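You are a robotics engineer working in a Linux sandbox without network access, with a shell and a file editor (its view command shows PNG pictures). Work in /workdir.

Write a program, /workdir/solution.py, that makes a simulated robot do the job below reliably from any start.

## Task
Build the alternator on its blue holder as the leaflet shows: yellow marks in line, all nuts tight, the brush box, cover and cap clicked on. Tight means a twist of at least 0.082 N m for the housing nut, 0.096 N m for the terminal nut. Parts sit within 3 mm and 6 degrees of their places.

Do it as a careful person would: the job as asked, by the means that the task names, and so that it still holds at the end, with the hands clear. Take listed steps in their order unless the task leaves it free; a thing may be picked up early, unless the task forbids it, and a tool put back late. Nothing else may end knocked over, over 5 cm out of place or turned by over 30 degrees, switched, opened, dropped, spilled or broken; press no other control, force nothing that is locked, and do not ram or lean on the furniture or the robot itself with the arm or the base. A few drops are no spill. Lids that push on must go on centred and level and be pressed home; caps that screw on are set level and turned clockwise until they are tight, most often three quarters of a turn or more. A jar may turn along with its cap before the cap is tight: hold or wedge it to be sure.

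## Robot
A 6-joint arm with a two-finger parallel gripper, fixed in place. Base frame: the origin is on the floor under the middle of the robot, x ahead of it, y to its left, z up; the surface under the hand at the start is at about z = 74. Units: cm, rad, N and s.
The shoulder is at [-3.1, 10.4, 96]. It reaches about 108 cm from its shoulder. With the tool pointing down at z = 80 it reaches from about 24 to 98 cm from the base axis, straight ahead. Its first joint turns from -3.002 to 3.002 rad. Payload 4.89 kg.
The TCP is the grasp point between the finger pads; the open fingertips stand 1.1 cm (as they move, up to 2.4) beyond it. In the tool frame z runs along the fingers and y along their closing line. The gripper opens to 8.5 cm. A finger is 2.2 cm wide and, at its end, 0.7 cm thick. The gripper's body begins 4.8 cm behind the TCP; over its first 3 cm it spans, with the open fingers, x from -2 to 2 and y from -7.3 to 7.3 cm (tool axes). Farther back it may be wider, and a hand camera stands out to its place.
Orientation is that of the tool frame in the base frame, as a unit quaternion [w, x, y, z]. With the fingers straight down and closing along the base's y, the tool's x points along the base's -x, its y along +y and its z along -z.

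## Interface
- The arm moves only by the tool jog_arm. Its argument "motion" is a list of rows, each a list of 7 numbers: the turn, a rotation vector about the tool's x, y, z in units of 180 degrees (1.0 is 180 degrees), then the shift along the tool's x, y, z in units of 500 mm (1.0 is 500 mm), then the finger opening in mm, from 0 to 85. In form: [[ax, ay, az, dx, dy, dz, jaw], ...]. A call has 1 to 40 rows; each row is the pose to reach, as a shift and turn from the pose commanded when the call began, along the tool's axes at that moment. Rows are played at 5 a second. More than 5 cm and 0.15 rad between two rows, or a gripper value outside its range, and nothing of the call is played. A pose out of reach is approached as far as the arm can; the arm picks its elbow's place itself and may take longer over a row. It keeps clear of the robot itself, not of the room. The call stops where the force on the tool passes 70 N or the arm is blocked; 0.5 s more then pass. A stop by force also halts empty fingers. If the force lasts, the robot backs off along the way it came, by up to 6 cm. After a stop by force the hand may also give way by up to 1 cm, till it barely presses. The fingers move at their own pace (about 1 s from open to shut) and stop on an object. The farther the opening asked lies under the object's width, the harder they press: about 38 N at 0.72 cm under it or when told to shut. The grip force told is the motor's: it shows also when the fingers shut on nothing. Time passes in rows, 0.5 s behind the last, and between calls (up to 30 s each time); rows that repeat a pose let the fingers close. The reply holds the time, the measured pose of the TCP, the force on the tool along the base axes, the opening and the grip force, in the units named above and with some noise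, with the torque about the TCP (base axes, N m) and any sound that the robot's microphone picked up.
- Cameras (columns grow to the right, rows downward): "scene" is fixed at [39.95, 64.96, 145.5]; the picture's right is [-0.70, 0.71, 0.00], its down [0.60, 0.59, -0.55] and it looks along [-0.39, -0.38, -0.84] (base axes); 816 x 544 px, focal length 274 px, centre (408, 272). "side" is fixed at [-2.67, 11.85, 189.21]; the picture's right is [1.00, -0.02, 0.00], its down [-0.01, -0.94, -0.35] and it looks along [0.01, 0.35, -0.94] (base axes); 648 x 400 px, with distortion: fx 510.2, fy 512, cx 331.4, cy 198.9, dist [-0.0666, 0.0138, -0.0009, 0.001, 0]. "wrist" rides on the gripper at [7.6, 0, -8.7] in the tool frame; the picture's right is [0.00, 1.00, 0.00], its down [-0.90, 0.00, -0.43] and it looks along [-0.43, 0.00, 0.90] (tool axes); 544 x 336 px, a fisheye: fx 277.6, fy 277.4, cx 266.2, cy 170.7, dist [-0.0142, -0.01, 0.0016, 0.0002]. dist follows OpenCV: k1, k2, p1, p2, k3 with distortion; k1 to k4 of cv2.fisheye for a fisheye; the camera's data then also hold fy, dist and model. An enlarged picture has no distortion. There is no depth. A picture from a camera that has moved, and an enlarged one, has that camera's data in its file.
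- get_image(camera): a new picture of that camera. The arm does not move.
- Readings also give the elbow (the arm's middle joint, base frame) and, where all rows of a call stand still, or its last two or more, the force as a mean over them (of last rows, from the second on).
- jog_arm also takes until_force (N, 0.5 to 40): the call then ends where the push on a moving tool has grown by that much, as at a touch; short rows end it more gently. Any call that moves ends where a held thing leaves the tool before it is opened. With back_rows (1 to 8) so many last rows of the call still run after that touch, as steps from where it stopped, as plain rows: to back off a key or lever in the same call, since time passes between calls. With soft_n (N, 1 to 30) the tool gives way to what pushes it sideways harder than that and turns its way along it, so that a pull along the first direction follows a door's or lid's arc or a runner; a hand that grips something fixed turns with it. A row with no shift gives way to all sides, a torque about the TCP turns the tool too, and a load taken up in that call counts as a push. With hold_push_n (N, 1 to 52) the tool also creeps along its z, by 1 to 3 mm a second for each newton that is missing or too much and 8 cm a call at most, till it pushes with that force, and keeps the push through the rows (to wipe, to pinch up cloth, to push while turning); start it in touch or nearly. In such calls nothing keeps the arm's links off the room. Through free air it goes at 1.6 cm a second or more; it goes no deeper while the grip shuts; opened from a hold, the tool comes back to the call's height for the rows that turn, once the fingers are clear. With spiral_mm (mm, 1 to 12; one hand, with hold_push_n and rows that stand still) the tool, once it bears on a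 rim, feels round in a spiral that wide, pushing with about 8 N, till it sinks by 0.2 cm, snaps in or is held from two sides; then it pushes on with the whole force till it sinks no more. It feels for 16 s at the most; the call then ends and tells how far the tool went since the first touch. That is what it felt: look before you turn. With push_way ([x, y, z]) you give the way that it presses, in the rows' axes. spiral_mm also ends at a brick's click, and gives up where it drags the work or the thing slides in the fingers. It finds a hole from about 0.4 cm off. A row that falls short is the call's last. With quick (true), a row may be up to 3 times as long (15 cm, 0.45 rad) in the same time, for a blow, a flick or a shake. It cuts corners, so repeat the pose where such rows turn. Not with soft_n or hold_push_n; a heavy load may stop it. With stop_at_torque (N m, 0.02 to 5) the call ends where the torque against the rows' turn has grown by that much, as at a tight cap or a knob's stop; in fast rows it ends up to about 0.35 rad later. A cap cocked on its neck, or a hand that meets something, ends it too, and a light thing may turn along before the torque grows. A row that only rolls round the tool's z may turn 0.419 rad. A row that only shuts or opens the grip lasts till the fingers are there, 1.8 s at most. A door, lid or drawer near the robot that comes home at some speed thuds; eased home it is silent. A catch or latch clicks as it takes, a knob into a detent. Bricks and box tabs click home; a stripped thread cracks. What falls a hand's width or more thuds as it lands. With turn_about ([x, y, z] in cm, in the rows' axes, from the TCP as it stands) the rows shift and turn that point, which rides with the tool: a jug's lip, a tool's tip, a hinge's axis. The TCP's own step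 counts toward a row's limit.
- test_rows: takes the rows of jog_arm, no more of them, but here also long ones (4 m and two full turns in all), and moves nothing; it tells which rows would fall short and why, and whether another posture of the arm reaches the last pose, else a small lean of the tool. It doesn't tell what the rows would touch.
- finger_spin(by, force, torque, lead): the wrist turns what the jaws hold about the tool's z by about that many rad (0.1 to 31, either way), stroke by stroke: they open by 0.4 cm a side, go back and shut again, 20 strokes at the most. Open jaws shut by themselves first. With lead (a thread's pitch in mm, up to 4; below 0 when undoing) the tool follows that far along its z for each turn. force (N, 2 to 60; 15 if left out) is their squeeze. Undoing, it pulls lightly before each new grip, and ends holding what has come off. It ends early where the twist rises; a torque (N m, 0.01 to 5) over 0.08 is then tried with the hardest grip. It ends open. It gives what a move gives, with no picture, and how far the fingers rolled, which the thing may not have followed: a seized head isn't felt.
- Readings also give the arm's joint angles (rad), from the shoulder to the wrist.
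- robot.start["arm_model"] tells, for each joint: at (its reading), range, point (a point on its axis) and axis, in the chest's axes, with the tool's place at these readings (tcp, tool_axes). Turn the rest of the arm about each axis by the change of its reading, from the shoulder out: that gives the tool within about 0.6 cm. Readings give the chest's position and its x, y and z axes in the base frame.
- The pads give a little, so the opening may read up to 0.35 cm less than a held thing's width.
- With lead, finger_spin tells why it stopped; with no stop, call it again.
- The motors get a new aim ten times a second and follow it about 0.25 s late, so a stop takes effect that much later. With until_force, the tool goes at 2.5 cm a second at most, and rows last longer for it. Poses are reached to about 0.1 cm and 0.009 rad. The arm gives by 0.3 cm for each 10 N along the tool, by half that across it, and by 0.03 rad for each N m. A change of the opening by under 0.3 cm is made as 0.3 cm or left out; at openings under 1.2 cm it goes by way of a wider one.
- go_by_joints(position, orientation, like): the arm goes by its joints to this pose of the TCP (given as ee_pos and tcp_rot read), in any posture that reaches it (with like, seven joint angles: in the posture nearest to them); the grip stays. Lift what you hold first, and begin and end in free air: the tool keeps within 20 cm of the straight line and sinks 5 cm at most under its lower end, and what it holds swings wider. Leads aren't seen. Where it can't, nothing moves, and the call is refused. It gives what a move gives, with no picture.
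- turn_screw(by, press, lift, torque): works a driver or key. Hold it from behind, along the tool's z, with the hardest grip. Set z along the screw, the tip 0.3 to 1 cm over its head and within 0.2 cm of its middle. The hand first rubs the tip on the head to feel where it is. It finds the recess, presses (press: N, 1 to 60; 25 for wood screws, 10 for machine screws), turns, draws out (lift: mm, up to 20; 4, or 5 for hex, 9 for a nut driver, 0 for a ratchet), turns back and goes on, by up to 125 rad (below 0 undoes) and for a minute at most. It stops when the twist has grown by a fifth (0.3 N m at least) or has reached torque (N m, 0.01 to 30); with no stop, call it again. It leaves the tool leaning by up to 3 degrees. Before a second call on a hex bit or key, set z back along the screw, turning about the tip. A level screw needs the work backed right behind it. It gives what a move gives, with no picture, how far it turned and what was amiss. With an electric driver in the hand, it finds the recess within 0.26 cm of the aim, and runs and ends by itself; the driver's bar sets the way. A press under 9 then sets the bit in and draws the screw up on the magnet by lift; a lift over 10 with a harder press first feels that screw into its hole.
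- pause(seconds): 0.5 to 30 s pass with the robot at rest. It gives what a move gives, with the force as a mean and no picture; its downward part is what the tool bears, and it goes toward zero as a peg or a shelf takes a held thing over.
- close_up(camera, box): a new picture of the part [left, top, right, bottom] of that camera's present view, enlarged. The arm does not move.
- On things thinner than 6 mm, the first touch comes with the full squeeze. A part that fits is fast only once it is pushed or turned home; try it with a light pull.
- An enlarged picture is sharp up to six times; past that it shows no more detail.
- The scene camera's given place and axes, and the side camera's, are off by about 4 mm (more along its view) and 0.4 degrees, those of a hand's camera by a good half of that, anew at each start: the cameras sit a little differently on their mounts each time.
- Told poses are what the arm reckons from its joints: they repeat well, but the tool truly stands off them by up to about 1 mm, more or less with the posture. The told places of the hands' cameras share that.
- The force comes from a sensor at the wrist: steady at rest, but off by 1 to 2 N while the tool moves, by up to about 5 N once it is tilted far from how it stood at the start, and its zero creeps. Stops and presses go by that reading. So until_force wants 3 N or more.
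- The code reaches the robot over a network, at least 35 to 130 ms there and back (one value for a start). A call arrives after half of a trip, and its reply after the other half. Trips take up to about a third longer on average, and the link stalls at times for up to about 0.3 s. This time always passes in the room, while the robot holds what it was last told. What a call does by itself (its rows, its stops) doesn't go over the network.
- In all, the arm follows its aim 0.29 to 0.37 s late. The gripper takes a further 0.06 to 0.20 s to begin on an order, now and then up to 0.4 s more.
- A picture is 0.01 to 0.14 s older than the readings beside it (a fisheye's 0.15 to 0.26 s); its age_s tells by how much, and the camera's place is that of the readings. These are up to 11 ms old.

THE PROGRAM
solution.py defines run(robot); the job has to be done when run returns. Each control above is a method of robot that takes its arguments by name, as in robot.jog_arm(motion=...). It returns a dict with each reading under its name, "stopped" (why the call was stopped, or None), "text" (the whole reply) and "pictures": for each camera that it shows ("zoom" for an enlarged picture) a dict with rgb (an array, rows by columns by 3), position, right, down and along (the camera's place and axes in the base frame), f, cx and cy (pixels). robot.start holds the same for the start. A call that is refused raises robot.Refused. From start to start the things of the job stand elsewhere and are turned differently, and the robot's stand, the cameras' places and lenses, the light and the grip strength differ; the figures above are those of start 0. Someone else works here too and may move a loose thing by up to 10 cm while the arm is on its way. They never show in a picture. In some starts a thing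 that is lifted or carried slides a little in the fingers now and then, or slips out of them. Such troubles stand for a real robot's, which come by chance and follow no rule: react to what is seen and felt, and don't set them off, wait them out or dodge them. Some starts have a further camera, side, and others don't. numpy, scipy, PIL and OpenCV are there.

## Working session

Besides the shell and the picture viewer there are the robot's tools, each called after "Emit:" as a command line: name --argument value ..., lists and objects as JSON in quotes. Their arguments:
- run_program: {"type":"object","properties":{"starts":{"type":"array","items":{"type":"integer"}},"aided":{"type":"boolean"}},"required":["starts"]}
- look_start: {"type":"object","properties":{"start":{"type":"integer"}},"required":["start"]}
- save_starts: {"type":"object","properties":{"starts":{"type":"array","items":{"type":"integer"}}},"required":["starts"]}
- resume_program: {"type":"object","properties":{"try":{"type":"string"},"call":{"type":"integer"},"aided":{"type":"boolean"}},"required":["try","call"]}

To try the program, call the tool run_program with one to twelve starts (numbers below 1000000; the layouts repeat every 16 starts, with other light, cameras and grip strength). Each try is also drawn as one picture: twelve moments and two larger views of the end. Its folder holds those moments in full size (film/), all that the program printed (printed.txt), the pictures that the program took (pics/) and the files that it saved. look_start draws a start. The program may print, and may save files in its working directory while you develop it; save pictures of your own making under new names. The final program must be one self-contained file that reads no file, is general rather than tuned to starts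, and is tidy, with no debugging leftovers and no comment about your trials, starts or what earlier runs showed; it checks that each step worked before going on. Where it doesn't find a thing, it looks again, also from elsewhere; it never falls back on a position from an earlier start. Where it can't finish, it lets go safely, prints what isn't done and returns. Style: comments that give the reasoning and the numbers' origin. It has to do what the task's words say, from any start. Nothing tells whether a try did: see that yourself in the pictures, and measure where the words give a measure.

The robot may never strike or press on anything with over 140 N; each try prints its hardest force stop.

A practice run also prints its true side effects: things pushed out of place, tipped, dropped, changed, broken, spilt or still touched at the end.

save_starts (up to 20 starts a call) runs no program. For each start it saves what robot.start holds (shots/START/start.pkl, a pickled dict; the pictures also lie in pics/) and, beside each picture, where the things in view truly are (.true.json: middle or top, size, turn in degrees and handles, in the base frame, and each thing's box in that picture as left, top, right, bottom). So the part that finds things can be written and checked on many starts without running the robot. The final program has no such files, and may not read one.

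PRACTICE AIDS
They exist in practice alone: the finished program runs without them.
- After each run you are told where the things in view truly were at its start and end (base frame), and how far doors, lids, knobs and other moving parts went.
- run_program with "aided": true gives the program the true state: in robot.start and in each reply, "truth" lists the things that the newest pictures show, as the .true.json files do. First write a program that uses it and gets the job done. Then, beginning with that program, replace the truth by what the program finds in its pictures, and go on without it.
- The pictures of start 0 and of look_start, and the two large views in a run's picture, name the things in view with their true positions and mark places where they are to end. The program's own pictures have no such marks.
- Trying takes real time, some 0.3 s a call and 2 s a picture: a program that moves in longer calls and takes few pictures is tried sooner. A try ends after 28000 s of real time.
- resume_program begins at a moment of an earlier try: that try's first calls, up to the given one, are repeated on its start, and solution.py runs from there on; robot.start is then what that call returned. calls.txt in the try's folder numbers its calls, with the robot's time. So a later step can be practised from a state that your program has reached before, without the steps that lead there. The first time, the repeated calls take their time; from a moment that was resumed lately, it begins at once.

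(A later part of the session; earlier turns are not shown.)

```bash
cd /workdir; cat src/a_head.py src/b_shapes.py src/c_vision.py
```

```text
"""Builds the small alternator on its blue holder, in the leaflet's order.

Units are cm, rad and N.  Each part has a frame of its own: the origin lies on its axis at the
height of its foot, and once it is built in, its yellow mark points along -y and the holder's
thick pin stands on +x.  All sizes were measured on enlarged pictures of the parts.
"""
import contextlib
import functools
import itertools
import math

import cv2
import numpy as np
from scipy.spatial.distance import cdist
from scipy.spatial.transform import Rotation

PI = math.pi
UP = np.array([0.0, 0.0, 1.0])


def wrap(angle):
    return (angle + PI) % (2 * PI) - PI


def turn(vector):
    return Rotation.from_rotvec(vector).as_matrix()


def rotvec(matrix):
    return Rotation.from_matrix(matrix).as_rotvec()


def heading(angle):
    return np.array([math.cos(angle), math.sin(angle), 0.0])


def every(step, first=0.0):
    """Angles all round."""
    return first + np.arange(round(2 * PI / step)) * step


def ramp(value, zero, one):
    return np.clip((value - zero) / (one - zero), 0, 1)


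def norm(vector):
    return float(np.linalg.norm(vector))


class Pose:
    """A frame: its origin p and its axes, the columns of R."""

    def __init__(self, p=(0, 0, 0), R=None):
        self.p = np.array(p, float)
        self.R = np.eye(3) if R is None else np.array(R, float)

    @staticmethod
    def level(p, yaw=0.0):
        return Pose(p, turn(yaw * UP))

    def __matmul__(self, other):
        return Pose(self.p + self.R @ other.p, self.R @ other.R)

    def inverse(self):
        return Pose(-self.R.T @ self.p, self.R.T)

    def out(self, points):
        """Points of this frame, in the outer one."""
        return np.asarray(points, float) @ self.R.T + self.p

    def into(self, points):
        return (np.asarray(points, float) - self.p) @ self.R

    def shifted(self, by):
        return Pose(self.p + by, self.R)

    def raised(self, by):
        return self.shifted(by * UP)

    @property
    def yaw(self):
        return math.atan2(self.R[1, 0] - self.R[0, 1], self.R[0, 0] + self.R[1, 1])

    @property
    def tilt(self):
        return math.acos(min(1.0, max(-1.0, self.R[2, 2])))


class Trouble(Exception):
    """A step did not work out, but may be tried again."""


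class GiveUp(Exception):
    """The job cannot go on."""


# ------------------------------------------------------------------------------------------
# Outlines: the edges of each part that show in a picture
# ------------------------------------------------------------------------------------------

class Shape:
    """Edge points with their tangents, and the upright tubes that may hide them."""

    tilt = 0.0
    on_bench = (1.0, 1.0, 0.08, 0, 0, 0.2)      # how far a first guess may be off: it is level, its height known

    def __init__(self, spacing, period=2 * PI):
        self.spacing = spacing
        self.period = period            # the turn after which it looks the same; 0 if round
        self.points, self.tangents = np.zeros((0, 3)), np.zeros((0, 3))
        self.walls, self.solids, self.bulk = [], [], []

    def _add(self, points, tangents):
        self.points = np.vstack([self.points, points])
        self.tangents = np.vstack([self.tangents, tangents])
        return self

    def ring(self, r, z, at=(0, 0), middle=0.0, span=2 * PI):
        n = max(math.ceil(r * span / self.spacing), math.ceil(2 * span))
        a = middle + span * ((np.arange(n) + 0.5) / n - 0.5)
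        return self._add(np.c_[at[0] + r * np.cos(a), at[1] + r * np.sin(a), np.full(n, z)],
                         np.c_[-np.sin(a), np.cos(a), np.zeros(n)])

    def line(self, a, b):
        way = np.subtract(b, a)
        n = math.ceil(norm(way) / self.spacing)
        return self._add(a + np.outer((np.arange(n) + 0.5) / n, way), np.tile(way / norm(way), (n, 1)))

    def lines(self, corners, z, closed=True):
        for a, b in zip(corners, corners[1:] + corners[:closed]):
            self.line((*a, z), (*b, z))
        return self

    def wall(self, r, low, high, at=(0, 0)):
        """An upright cylinder, of which the two flanks show."""
        heights = np.linspace(low, high, max(3, math.ceil((high - low) / self.spacing / 1.5)))
        self.walls.append((np.array(at, float), r, heights))
        return self

    def solid(self, r, low, high, at=(0, 0), bore=-1.0):
        self.solids.append((np.array(at, float), r, bore, low, high))
        if bore < 3.0:
            return self.column(r, high, at)
        # The fingers fit into so wide a bore: only its wall and its floor are in their way.
        for a in every(0.6 * (r - bore) / r):
            self.column(0.55 * (r - bore), high, (r + bore) / 2 * heading(a))
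        return self.column(r, low, at)

    def column(self, r, top, at=(0, 0)):
        """Room that the hand has to keep out of."""
        self.bulk.append((at[0], at[1], r, top))
        return self

    def middle(self):
        return (self.points.min(0) + self.points.max(0)) / 2

    def size(self):
        return float(np.linalg.norm(self.points - self.middle, axis=1).max())

    @property
    def height(self):
        return max(top for *_, top in self.bulk)

    def columns(self, pose):
        bulk = np.array(self.bulk)
        tops = pose.out(bulk[:, [0, 1, 3]])
        return np.c_[tops[:, :2], bulk[:, 2], tops[:, 2]]

    def underside(self):
        return np.array([[x, y, 0] + r * heading(k * PI / 4) for x, y, r, _ in self.bulk for k in range(8)])

    def seen_from(self, eye):
        """The edge points that the part itself leaves free to an eye in its own frame."""
        points, tangents = [self.points], [self.tangents]
        for at, r, z in self.walls:
            way = eye[:2] - at
            for side in (-1, 1):
                a = math.atan2(way[1], way[0]) + side * math.acos(min(1.0, r / norm(way)))
                points.append(np.c_[np.tile(at + r * heading(a)[:2], (len(z), 1)), z])
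                tangents.append(np.tile(UP, (len(z), 1)))
        points, tangents = np.vstack(points), np.vstack(tangents)
        way = (eye - points) / np.linalg.norm(eye - points, axis=1, keepdims=True)
        slope, free = way[:, :2], np.ones(len(points), bool)
        for at, r, bore, low, high in self.solids:
            # The sight line is within the tube's height from `first` to `last` cm along it.
            ends = (np.array([[low], [high]]) - points[:, 2]) / (way[:, 2] + 1e-9)
            first, last = np.maximum(ends.min(0), 0.06), ends.max(0)
            foot = points[:, :2] - at
            nearest = np.clip(-(foot * slope).sum(1) / ((slope ** 2).sum(1) + 1e-9),
                              first, np.maximum(first, last))
            off = [np.linalg.norm(foot + slope * t[:, None], axis=1) for t in (nearest, first, last)]
            free &= ~((last > first) & (off[0] < r - 0.01) & (np.maximum(off[1], off[2]) > bore + 0.01))
        return points[free], tangents[free]


class Toppled(Shape):
    """A round part that has fallen over, its top towards +x.  This frame is level, under its middle."""

    def __init__(self, upright, tilt):
        super().__init__(upright.spacing)
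        self.upright, self.tilt = upright, tilt
        self.skin = np.array([r * heading(a) + z * UP for _, r, _, low, high in upright.solids
                              for z in np.linspace(low, high, 2 + int(high - low)) for a in every(PI / 6)])
        self.rest = self.leaning(tilt)
        self.points = self.rest.out(upright.points)
        for x, y, z in self.rest.out(self.skin):
            self.column(0.4, z, (x, y))

    def leaning(self, tilt):
        """The part's own frame when it touches the bench at that tilt, with its foot where it is now."""
        R = turn([0, tilt, 0])
        return Pose((-self.upright.height / 2 * math.sin(self.tilt), 0, -(self.skin @ R[2]).min()), R)

    def seen_from(self, eye):
        points, tangents = self.upright.seen_from(self.rest.into(eye))
        return self.rest.out(points), tangents @ self.rest.R.T


STUD_ANGLES = np.radians([45.0, 135.0, -141.9, -38.1])
STUDS = [6.155 * heading(a)[:2] for a in STUD_ANGLES]
TERMINAL = np.array([3.345, -1.355])    # the copper stud; the rectifier's peg mirrors it
PEG = TERMINAL * [-1, 1]
REGULATOR_AT = np.array([0.0, -3.64])


def holder_shape():
    s = Shape(0.35)
    s.ring(4.165, 3.52).ring(2.8, 3.52).ring(4.165, 0.59).ring(2.8, 0.59).solid(4.165, 0, 3.52, bore=2.8)
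    s.lines([(9.48, 5.49), (-9.48, 5.49), (-9.48, -5.49), (9.48, -5.49)], 0.57)
    for x, r, tip in ((7.2, 0.47, 0.236), (-6.8, 0.307, 0.153)):
        at = (x, 0)
        s.ring(0.79, 3.93, at).wall(0.79, 0.8, 3.7, at).solid(0.79, 0, 3.93, at)
        s.ring(tip, 6.19, at).wall(r, 4.1, 5.5, at).solid(r, 0, 5.9, at).column(r, 6.2, at)
    for x in np.linspace(-8.7, 8.7, 16):
        for y in np.linspace(-4.7, 4.7, 9):
            if abs(x) > 8 or abs(y) > 4:
                s.column(0.9, 1.0 if abs(x) > 7 and abs(y) > 3 else 0.6, (x, y))    # bolts in the corners
    return s


def block_shape():
    s = Shape(0.3, PI / 2).lines([(4.22, 4.22), (-4.22, 4.22), (-4.22, -4.22), (4.22, -4.22)], 4.5)
    for at in itertools.product(np.linspace(-3.7, 3.7, 10), repeat=2):
        s.column(0.6, 4.6, at)
    return s


def drive_end_shape():
    s = Shape(0.3)
    s.ring(5.41, 3.39).ring(5.175, 3.39).solid(5.41, 0.3, 3.39, bore=4.7)
    s.ring(2.25, 1.67).ring(1.91, 1.67).ring(0.97, 0.31).solid(2.25, 0, 1.67, bore=1.85)
    for x, hole, end in ((7.2, 0.496, 1.12), (-6.8, 0.33, 0.96)):
        s.ring(hole, 1.59, (x, 0)).ring(end, 1.59, (x, 0), 0 if x > 0 else PI, 2.2)
        s.column(end, 1.6, (x, 0)).column(1.7, 1.6, (0.8 * x, 0))
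    for at in STUDS:
        s.wall(0.28, 4.0, 9.4, at).ring(0.19, 9.83, at).solid(0.28, 2, 9.7, at).column(0.8, 3.4, at)
    return s


def slip_ring_end_shape():
    s = Shape(0.22)
    s.ring(1.456, 4.62).ring(0.85, 4.62).solid(1.456, 0, 4.62, bore=0.85).column(5.41, 3.55)
    for a, span in ((0, 0.8), (PI / 2, 1.0), (PI, 0.8), (-PI / 2, 1.25)):
        s.ring(5.39, 3.55, middle=a + (0.06 * math.cos(a)), span=span)
    for a, at in zip(STUD_ANGLES, STUDS):
        s.ring(0.34, 3.55, at).ring(0.745, 3.55, at, a, 2.4).column(0.8, 3.55, at)
    s.wall(0.284, 3.8, 9.6, TERMINAL).ring(0.21, 10.0, TERMINAL).solid(0.284, 0, 9.85, TERMINAL)
    s.wall(0.244, 3.7, 4.6, PEG)
    for x in (-1.1, 1.1):
        s.wall(0.19, 3.7, 4.4, REGULATOR_AT + [x, 0])
    return s


def rectifier_shape():
    s = Shape(0.2)
    s.ring(2.38, 0.87, middle=PI / 2, span=3.3).ring(4.585, 0.87, middle=PI / 2, span=3.3)
    s.ring(0.84, 1.87, TERMINAL).ring(0.34, 1.87, TERMINAL).solid(0.84, 0, 1.87, TERMINAL)
    s.ring(0.84, 0.76, PEG).ring(0.3, 0.76, PEG).column(0.84, 0.8, PEG)
    for a in np.linspace(-0.1, PI + 0.1, 11):
        s.column(1.2, 1.2, 3.5 * heading(a))
    for k in range(6):
        diode = 3.095 * heading(PI / 2 + (k - 2.5) * 0.544)
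        s.ring(0.583, 1.0, diode).ring(0.42, 1.18, diode)
    return s


def regulator_shape():
    s = Shape(0.1, PI)
    s.lines([(1.7, 0.695), (-1.7, 0.695), (-1.7, -0.695), (1.7, -0.695)], 0.895).solid(0.78, 0, 1.7)
    for x in (-1.1, 1.1):
        s.ring(0.238, 0.895, (x, 0)).column(0.9, 0.9, (x, 0))
    for k in range(4):
        for side in (-0.05, 0.05):
            x = (k - 1.5) * 0.298 + side
            s.lines([(x, -0.5), (x, 0.5)], 1.94, closed=False)
    return s


def brush_box_shape():
    s = Shape(0.1)
    s.ring(1.14, 1.9).ring(1.14, 0.0).wall(1.14, 0.2, 1.6).solid(1.14, 0, 1.9).solid(0.85, 0, 1.6, (0, -1.7))
    s.lines([(0.8, -1.1), (0.8, -2.557), (-0.8, -2.557), (-0.8, -1.1)], 1.63, closed=False)
    for x in (-1, 1):
        s.lines([(x * 0.265, -1.17), (x * 0.531, -1.17), (x * 0.531, -2.35), (x * 0.265, -2.35)], 1.765)
    return s


def cover_shape():
    s = Shape(0.3)
    s.ring(5.196, 3.42).ring(5.196, 0.0).solid(5.196, 0, 3.42)
    s.ring(1.683, 3.42).ring(1.683, 4.4).ring(1.5, 4.63).solid(1.683, 0, 4.4)
    s.spacing = 0.12    # the hole and the mark are all that tell how it is turned
    s.ring(0.76, 3.42, TERMINAL)
    return s.lines([(0.46, -3.9), (-0.46, -3.9), (-0.46, -5.12), (0.46, -5.12)], 3.42)


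def nut_shape(flats, height, sides=False):
    s = Shape(0.07, PI / 3)
    corners = [flats / math.sqrt(3) * heading(a)[:2] for a in every(PI / 3, PI / 6)]
    s.lines(corners, height - 0.09)
    for corner in corners if sides else ():
        s.line((*corner, 0.1), (*corner, height - 0.1))
    return s.ring(0.369, height).ring(flats / 2, 0.0).solid(flats / 2, 0, height - 0.09)


def bearing_shape(outer, seal_out, seal_in, bore, height, sides=False):
    s = Shape(0.15, 0)
    for r in (outer, seal_out, seal_in, bore):
        s.ring(r, height)
    if sides:
        s.spacing = 0.06
        s.ring(outer + 0.02, 0.06).wall(outer + 0.02, 0.15, height - 0.15).solid(outer + 0.02, 0, height - 0.06)
    return s.column(outer, height)


def stator_shape():
    s = Shape(0.35, 0)
    s.ring(4.99, 3.41).ring(4.99, 1.0).ring(3.836, 3.41).ring(3.836, 1.0).wall(4.99, 1.1, 3.3)
    s.ring(4.564, 4.34).ring(3.983, 4.34)
    return s.solid(4.99, 1.0, 3.41, bore=3.836).solid(4.564, 0, 4.34, bore=3.983)


def rotor_shape():
    s = Shape(0.14, 0)
    s.on_bench = (1.0, 1.0, 0.4, 0, 0, 0)       # in the wooden block's hole it stands 0.3 cm higher
    s.ring(0.36, 13.79).wall(0.591, 9.7, 13.3).solid(0.591, 8.7, 13.5)
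    s.ring(0.881, 9.51).ring(0.881, 8.7).solid(0.881, 8.7, 9.51)
    s.ring(0.6, 0.0).wall(0.745, 0.3, 4.2).solid(0.7, 0.1, 4.5)
    s.spacing = 0.25
    for z in (12.02, 12.29, 12.73, 13.03, 13.48):       # the slip rings
        s.ring(0.6, z)
    s.spacing = 0.4
    return s.ring(3.7, 7.8).wall(3.74, 5.2, 7.4).solid(3.68, 5.45, 7.8).solid(2.8, 4.5, 8.68).column(3.8, 8.7)


def cap_shape():
    s = Shape(0.08, 0).ring(0.447, 1.524).ring(0.745, 1.22).ring(0.745, 0.06).wall(0.745, 0.1, 1.1)
    return s.solid(0.745, 0, 1.22).solid(0.55, 0, 1.42)


def bush_shape():
    s = Shape(0.1, 0).ring(1.042, 2.325).ring(0.338, 2.325).ring(1.042, 1.61).ring(0.674, 0.05)
    return s.wall(0.674, 0.1, 1.4).solid(1.042, 1.61, 2.325).solid(0.674, 0, 1.61)


def sleeve_shape():
    return Shape(0.12, 0).ring(1.642, 0.85).ring(0.979, 0.85).ring(1.642, 0.02).solid(1.642, 0, 0.85)


LARGE_BEARING, SMALL_BEARING = (1.724, 1.479, 1.0, 0.754, 1.06), (1.376, 1.19, 0.821, 0.633, 0.76)

SHAPES = {
    "holder": holder_shape(),
    "block": block_shape(),
    "drive end housing": drive_end_shape(),
    "large bearing": bearing_shape(*LARGE_BEARING),
    "stator": stator_shape(),
    "rotor": rotor_shape(),
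    "small bearing": bearing_shape(*SMALL_BEARING),
    "sleeve": sleeve_shape(),
    "slip ring housing": slip_ring_end_shape(),
    "housing nut": nut_shape(1.19, 1.11),
    "rectifier": rectifier_shape(),
    "regulator": regulator_shape(),
    "brush box": brush_box_shape(),
    "cover": cover_shape(),
    "bush": bush_shape(),
    "terminal nut": nut_shape(1.41, 0.9),
    "cap": cap_shape(),
}

# How the tall and the round parts come to rest when they fall over: on two rims, or on a side.
TOPPLED = {
    "rotor": [Toppled(SHAPES["rotor"], tilt) for tilt in (1.07, PI / 2, 2.07)],
    "housing nut": [Toppled(nut_shape(1.19, 1.11, sides=True), PI / 2)],
    "bush": [Toppled(SHAPES["bush"], 1.35)],
    "terminal nut": [Toppled(nut_shape(1.41, 0.9, sides=True), PI / 2)],
    "cap": [Toppled(SHAPES["cap"], PI / 2)],
}

# On a slant a bearing's face is foreshortened, and its side tells more.
SLANTED = {**SHAPES, "large bearing": bearing_shape(*LARGE_BEARING, sides=True),
           "small bearing": bearing_shape(*SMALL_BEARING, sides=True)}


def postures(name, shapes=SHAPES):
    return [shapes[name], *TOPPLED.get(name, ())]


# ------------------------------------------------------------------------------------------
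# Vision: outlines are searched for in a picture, then fitted to its edges
# ------------------------------------------------------------------------------------------

def tip_reach(opening):
    """How far the fingertips stand beyond the TCP.  They swing on links 5.7 cm long."""
    return math.sqrt(5.7 ** 2 - (opening / 2 - 0.55) ** 2) - 3.25


def camera_pose(picture):
    axes = np.array([picture[k] for k in ("right", "down", "along")], float).T
    return Pose(picture["position"], turn(rotvec(axes)))


class View:
    """A picture without distortion, and where the hand was when it was taken."""

    def __init__(self, picture, tool=None, opening=0.0, fix=None):
        self.rgb = np.asarray(picture["rgb"])
        self.f, self.centre = picture["f"], np.array([picture["cx"], picture["cy"]])
        self.told = self.camera = camera_pose(picture)
        self.tool, self.opening = tool, opening
        if fix:
            self.correct(fix)
        # The root evens out the contrast of dark and bright parts.
        self.image = cv2.GaussianBlur(np.sqrt(self.rgb.astype(np.float32) / 255), (0, 0), 1.0)

    def correct(self, fix):
        """`fix` shifts and turns the camera from its told place, along the tool's axes."""
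        mount = Pose(self.told.p, self.tool.R)
        self.camera = mount @ fix @ mount.inverse() @ self.told

    def project(self, points):
        q = self.camera.into(points)
        return q[..., :2] / np.maximum(q[..., 2:], 1e-3) * self.f + self.centre

    def scale(self, point):
        """Pixels to a cm at that point."""
        return self.f / max(self.camera.into(point)[2], 1.0)

    def on_plane(self, pixel, z):
        ray = np.append((np.asarray(pixel, float) - self.centre) / self.f, 1.0) @ self.camera.R.T
        return self.camera.p + ray * (z - self.camera.p[2]) / ray[2]

    def shows(self, points, margin=4):
        """Whether points lie in the picture and not behind a finger (2.2 cm wide)."""
        pixels = self.project(points)
        free = ((pixels > margin) & (pixels < np.array(self.rgb.shape[1::-1]) - 1 - margin)).all(-1)
        if self.tool:
            q, eye = self.tool.into(points), self.tool.into(self.camera.p)
            # The sight line crosses the fingers' near and far faces; does it meet one between?
            shares = [(x - q[..., 0]) / np.maximum(eye[0] - q[..., 0], 1e-3) for x in (-1.15, 1.15)]
            tip = tip_reach(self.opening) + 0.05
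            below = (q[..., 2] - tip) / np.maximum(q[..., 2] - eye[2], 1e-3)
            first, last = np.maximum(np.maximum(shares[0], below), 0), shares[1]
            ends = [q + share[..., None] * (eye - q) for share in (first, last)]
            aside = [np.abs(end[..., 1]) - self.opening / 2 for end in ends]
            free &= ~((last > first) & (aside[0] > -0.08) & (aside[1] < 0.9 + 0.5 * (tip - ends[1][..., 2])))
        return free

    def sample(self, image, points):
        pixels = self.project(points).astype(np.float32)
        return cv2.remap(image, pixels[..., 0], pixels[..., 1], cv2.INTER_LINEAR,
                         borderMode=cv2.BORDER_REPLICATE)

    def edges(self, points, tangents, window):
        """For each point the nearest strong edge across its tangent: normal, offset, strength."""
        pixels = self.project(points)
        along = self.project(points + 0.01 * tangents) - pixels
        along /= np.linalg.norm(along, axis=1, keepdims=True) + 1e-12
        normals = np.c_[-along[:, 1], along[:, 0]]
        steps = np.arange(-window - 2, window + 3)
        profile = 0
        for aside in (-1.5, 0.0, 1.5):
            at = (pixels + aside * along)[:, None] + normals[:, None] * steps[None, :, None]
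            at = at.astype(np.float32)
            profile = profile + cv2.remap(self.image, at[..., 0], at[..., 1], cv2.INTER_LINEAR,
                                          borderMode=cv2.BORDER_REPLICATE) / 3
        slope = np.linalg.norm(profile[:, 2:] - profile[:, :-2], axis=2) / 2
        before, here, after = slope[:, :-2], slope[:, 1:-1], slope[:, 2:]
        peaks = here * (here >= before) * (here >= after)
        best = np.argmax(np.sqrt(peaks) * np.exp(-0.5 * (steps[2:-2] / (0.8 * window)) ** 2), axis=1)
        a, b, c, strength = (v[np.arange(len(best)), best] for v in (before, here, after, peaks))
        offset = steps[2:-2][best] + np.clip(0.5 * (a - c) / np.minimum(a - 2 * b + c, -1e-9), -0.5, 0.5)
        # The wood's grain stays under 0.005 a pixel; the parts' edges have 0.02 and more.
        return normals, offset, np.clip((strength - 0.004) / 0.012, 0, 1)


def visible_edges(shape, pose, view):
    points, tangents = shape.seen_from(pose.into(view.camera.p))
    points, tangents = pose.out(points), tangents @ pose.R.T
    free = view.shows(points)
    return points[free], tangents[free], len(free)


def support(shape, pose, view):
    """The share of the outline in view that lies on an edge of the picture, within 0.3 mm."""
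    points, tangents, count = visible_edges(shape, pose, view)
    if len(points) < 0.25 * count:
        return 0.0
    near = max(1.3, 0.03 * view.scale(points.mean(0)))
    _, offset, strength = view.edges(points, tangents, math.ceil(near) + 2)
    share = float(np.mean(strength * (np.abs(offset) < near)))
    if shape in TOPPLED["rotor"]:
        # By their edges its two ends are much alike, but only one has rings redder than the shaft.
        own = pose @ shape.rest
        x, y, _ = own.into(view.camera.p)
        spots = own.out([[0.6 * heading(math.atan2(y, x) + a) + z * UP for z in (10.8, 12.5, 13.25)]
                         for a in (-0.7, -0.35, 0.0, 0.35, 0.7)])
        red, _, blue = np.log(view.sample(view.rgb, spots) + 6.0).T
        shaft, *rings = np.sort(red - blue)[:, -2]      # beside the white gleam that runs along them
        share *= 0.5 + 0.5 * ramp(max(rings) - shaft, 0.35, 0.6)
    return share


def fit(shape, start, views, slack, windows=(0.2, 0.12, 0.07, 0.05, 0.04), axes=np.eye(3), fix=None):
    """Moves the outline onto the edges of the views, by robust least squares.

    `slack` tells how far the pose may be off: three shifts and three turns along `axes`.  With
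    `fix`, the camera's place on the hand is fitted too, and returned with the pose."""
    pivot = shape.points.mean(0)
    slack = np.r_[slack, [0.3] * 3 + [0.006] * 3] if fix else np.array(slack, float)
    slack = np.maximum(slack, 1e-6)
    total, pose = np.zeros(len(slack)), start
    for window in windows:
        rows, misses, weights, scales = [], [], [], []
        for view in views:
            points, tangents, _ = visible_edges(shape, pose, view)
            if len(points) < 5:
                continue
            reach = max(3, round(window * view.scale(points.mean(0))))
            normals, offset, strength = view.edges(points, tangents, reach)
            q = view.camera.into(points)
            grad = view.f / q[:, 2:] * np.c_[normals, -(normals * q[:, :2]).sum(1) / q[:, 2]]
            push = grad @ view.camera.R.T
            row = [push @ axes, np.cross(points - pose.out(pivot), push) @ axes]
            if fix:
                row += [-push @ view.tool.R, -np.cross(points - view.camera.p, push) @ view.tool.R]
            rows.append(np.hstack(row))
            misses.append(offset)
            weights.append(strength)
            scales.append(np.full(len(offset), max(0.8, reach / 4)))
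        if not rows:
            break
        rows, misses = np.vstack(rows), np.concatenate(misses)
        weights, scales = np.concatenate(weights), np.concatenate(scales)
        step = np.zeros(len(slack))
        for _ in range(6):
            # Neighbouring points err together, so each counts as if it were good to 3 pixels.
            w = weights / (1 + ((misses - rows @ step) / scales) ** 2) / 3.0 ** 2
            step = np.linalg.solve(rows.T @ (rows * w[:, None]) + np.diag(slack ** -2),
                                   rows.T @ (w * misses) - total / slack ** 2)
        total += step
        R = turn(axes @ step[3:6]) @ pose.R
        pose = Pose(pose.out(pivot) + axes @ step[:3] - R @ pivot, R)
        if fix:
            fix = fix @ Pose(step[6:9], turn(step[9:]))
            for view in views:
                view.correct(fix)
    return (pose, fix) if fix else pose


def edge_field(view, centre, z, cell, half):
    """The edges of the picture, seen from above in the plane z, as doubled angles."""
    grid = np.arange(-half, half + 1) * cell
    points = np.dstack([*np.meshgrid(centre[0] + grid, centre[1] + grid), np.full((len(grid),) * 2, z)])
    blur = 0.5 * cell * view.scale([centre[0], centre[1], z])
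    image = view.sample(cv2.GaussianBlur(view.image, (0, 0), blur) if blur > 1 else view.image, points)
    gx, gy = (cv2.Sobel(image, cv2.CV_32F, *d, scale=1 / 8) for d in ((1, 0), (0, 1)))
    field = np.dstack([(gx * gx - gy * gy).sum(2), 2 * (gx * gy).sum(2)])
    # Every clear edge counts alike, so that a glint does not outweigh a whole outline.
    field *= (view.shows(points, 1) / ((gx * gx + gy * gy).sum(2) + 0.02 ** 2))[..., None]
    return cv2.GaussianBlur(field.astype(np.float32), (0, 0), 0.6)


def search(shape, view, centre, radius, count=3, leans=(np.eye(3),), yaws=None):
    """The likeliest poses of a shape within `radius` of `centre`: upright, or with those leans."""
    size = np.linalg.norm(shape.points[:, :2], axis=1).max()
    cell = max(0.04 + 0.018 * size, 1.0 / view.scale(centre))
    reach = math.ceil(radius / cell)
    pad = math.ceil((size + 1.2) / cell)
    low, span = yaws or (0.0, shape.period)
    turns = math.ceil(span * size / (2 * cell)) if span else 1
    poses = [Pose(centre, lean @ turn((low + k * span / turns) * UP)) for lean in leans for k in range(turns)]
    base = centre[2] + np.median(shape.points[:, 2])
    fields, width, eye = {}, 2 * reach + 1, view.camera.p
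    scores = np.zeros((len(poses), width, width), np.float32)
    for k, pose in enumerate(poses):
        points, tangents = shape.seen_from(pose.into(eye))
        ends = [pose.out(points), pose.out(points + 0.01 * tangents)]
        # Each point is looked up in the plane nearest to its height, as the camera sees it there.
        layers = base + 1.5 * np.round((ends[0][:, 2] - base) / 1.5)
        ends = [eye + (p - eye) * ((layers - eye[2]) / (p[:, 2] - eye[2]))[:, None] for p in ends]
        angles = 2 * np.arctan2(*(ends[1] - ends[0])[:, 1::-1].T)
        cells = np.clip(np.round((ends[0] - centre)[:, :2] / cell).astype(int), -pad, pad) + pad
        score = np.zeros((width, width, 2), np.float32)
        for z, (i, j), way in zip(layers, cells, -np.c_[np.cos(angles), np.sin(angles)].astype(np.float32)):
            if z not in fields:
                fields[z] = edge_field(view, centre, z, cell, reach + pad)
            score += fields[z][j:j + width, i:i + width] * way
        scores[k] = score.sum(2) / len(points)
    found = []
    for _ in range(count):
        k, j, i = np.unravel_index(np.argmax(scores), scores.shape)
        found.append(poses[k].shifted(np.array([i - reach, j - reach, 0]) * cell))
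        scores[np.arange(k - 3, k + 4) % len(poses), max(j - 3, 0):j + 4, max(i - 3, 0):i + 4] = -1
    return found


def mean_support(shape, pose, views):
    return float(np.mean([support(shape, pose, view) for view in views]))


def best_of(shape, poses, views):
    """The pose that fits the views best, after its support."""
    return max(((mean_support(shape, pose, views), pose) for pose in poses), key=lambda pair: pair[0])


def find(shape, views, centre, radius):
    """The best fitting level pose near `centre`, with its support."""
    poses = [fit(shape, pose, views, shape.on_bench, (0.3, 0.2, 0.12, 0.07, 0.05, 0.04)[not shape.tilt:])
             for view in views for pose in search(shape, view, centre, radius)]
    return best_of(shape, poses, views)


def find_anyhow(shape, views, last, radius, heights):
    """Poses at any tilt, near the one that a part had before it fell, with its foot between those heights."""
    size = np.linalg.norm(shape.points[:, :2], axis=1).max()
    # Small round parts may stand at any slant; the others lie nearly level, or toppled.
    unit, rays = min(0.27, 1.2 / shape.size), (1, 6, 10, 14, 18, 20)[:6 if size < 2 and not shape.period else 3]
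    slants = [[turn(k * unit * heading(a)) for a in every(2 * PI / n)] for k, n in enumerate(rays)]
    yaws = (last.yaw - 0.6, 1.2) if size > 4 and shape.period and not shape.tilt else None      # big parts hardly spin
    step, slack, poses = np.clip(3.0 / size, 0.9, 2.4), (0.5, 0.5, 0.5, 0.15, 0.15, 0.2), []
    for z, view, leans in itertools.product(np.arange(heights[0], heights[1] + step, step), views, slants):
        for pose in search(shape, view, np.r_[last.p[:2], z], radius, 2, leans, yaws):
            # One view tells the sight line on which it lies; all of them, how far along that line.
            pose = fit(shape, pose, [view], (0.3, 0.3, 0.1, 0.1, 0.1, 0.1), (0.25, 0.15, 0.08))
            sight = pose.out(shape.middle) - view.camera.p
            poses.append(best_of(shape, [pose.shifted(sight * dz / sight[2])
                                         for dz in np.arange(-0.6 * step, 0.6 * step, 0.12)], views))
    poses = [fit(shape, pose, views, slack) for _, pose in sorted(poses, key=lambda pair: -pair[0])[:10]]
    return sorted(((mean_support(shape, pose, views), pose) for pose in poses), key=lambda pair: -pair[0])
```

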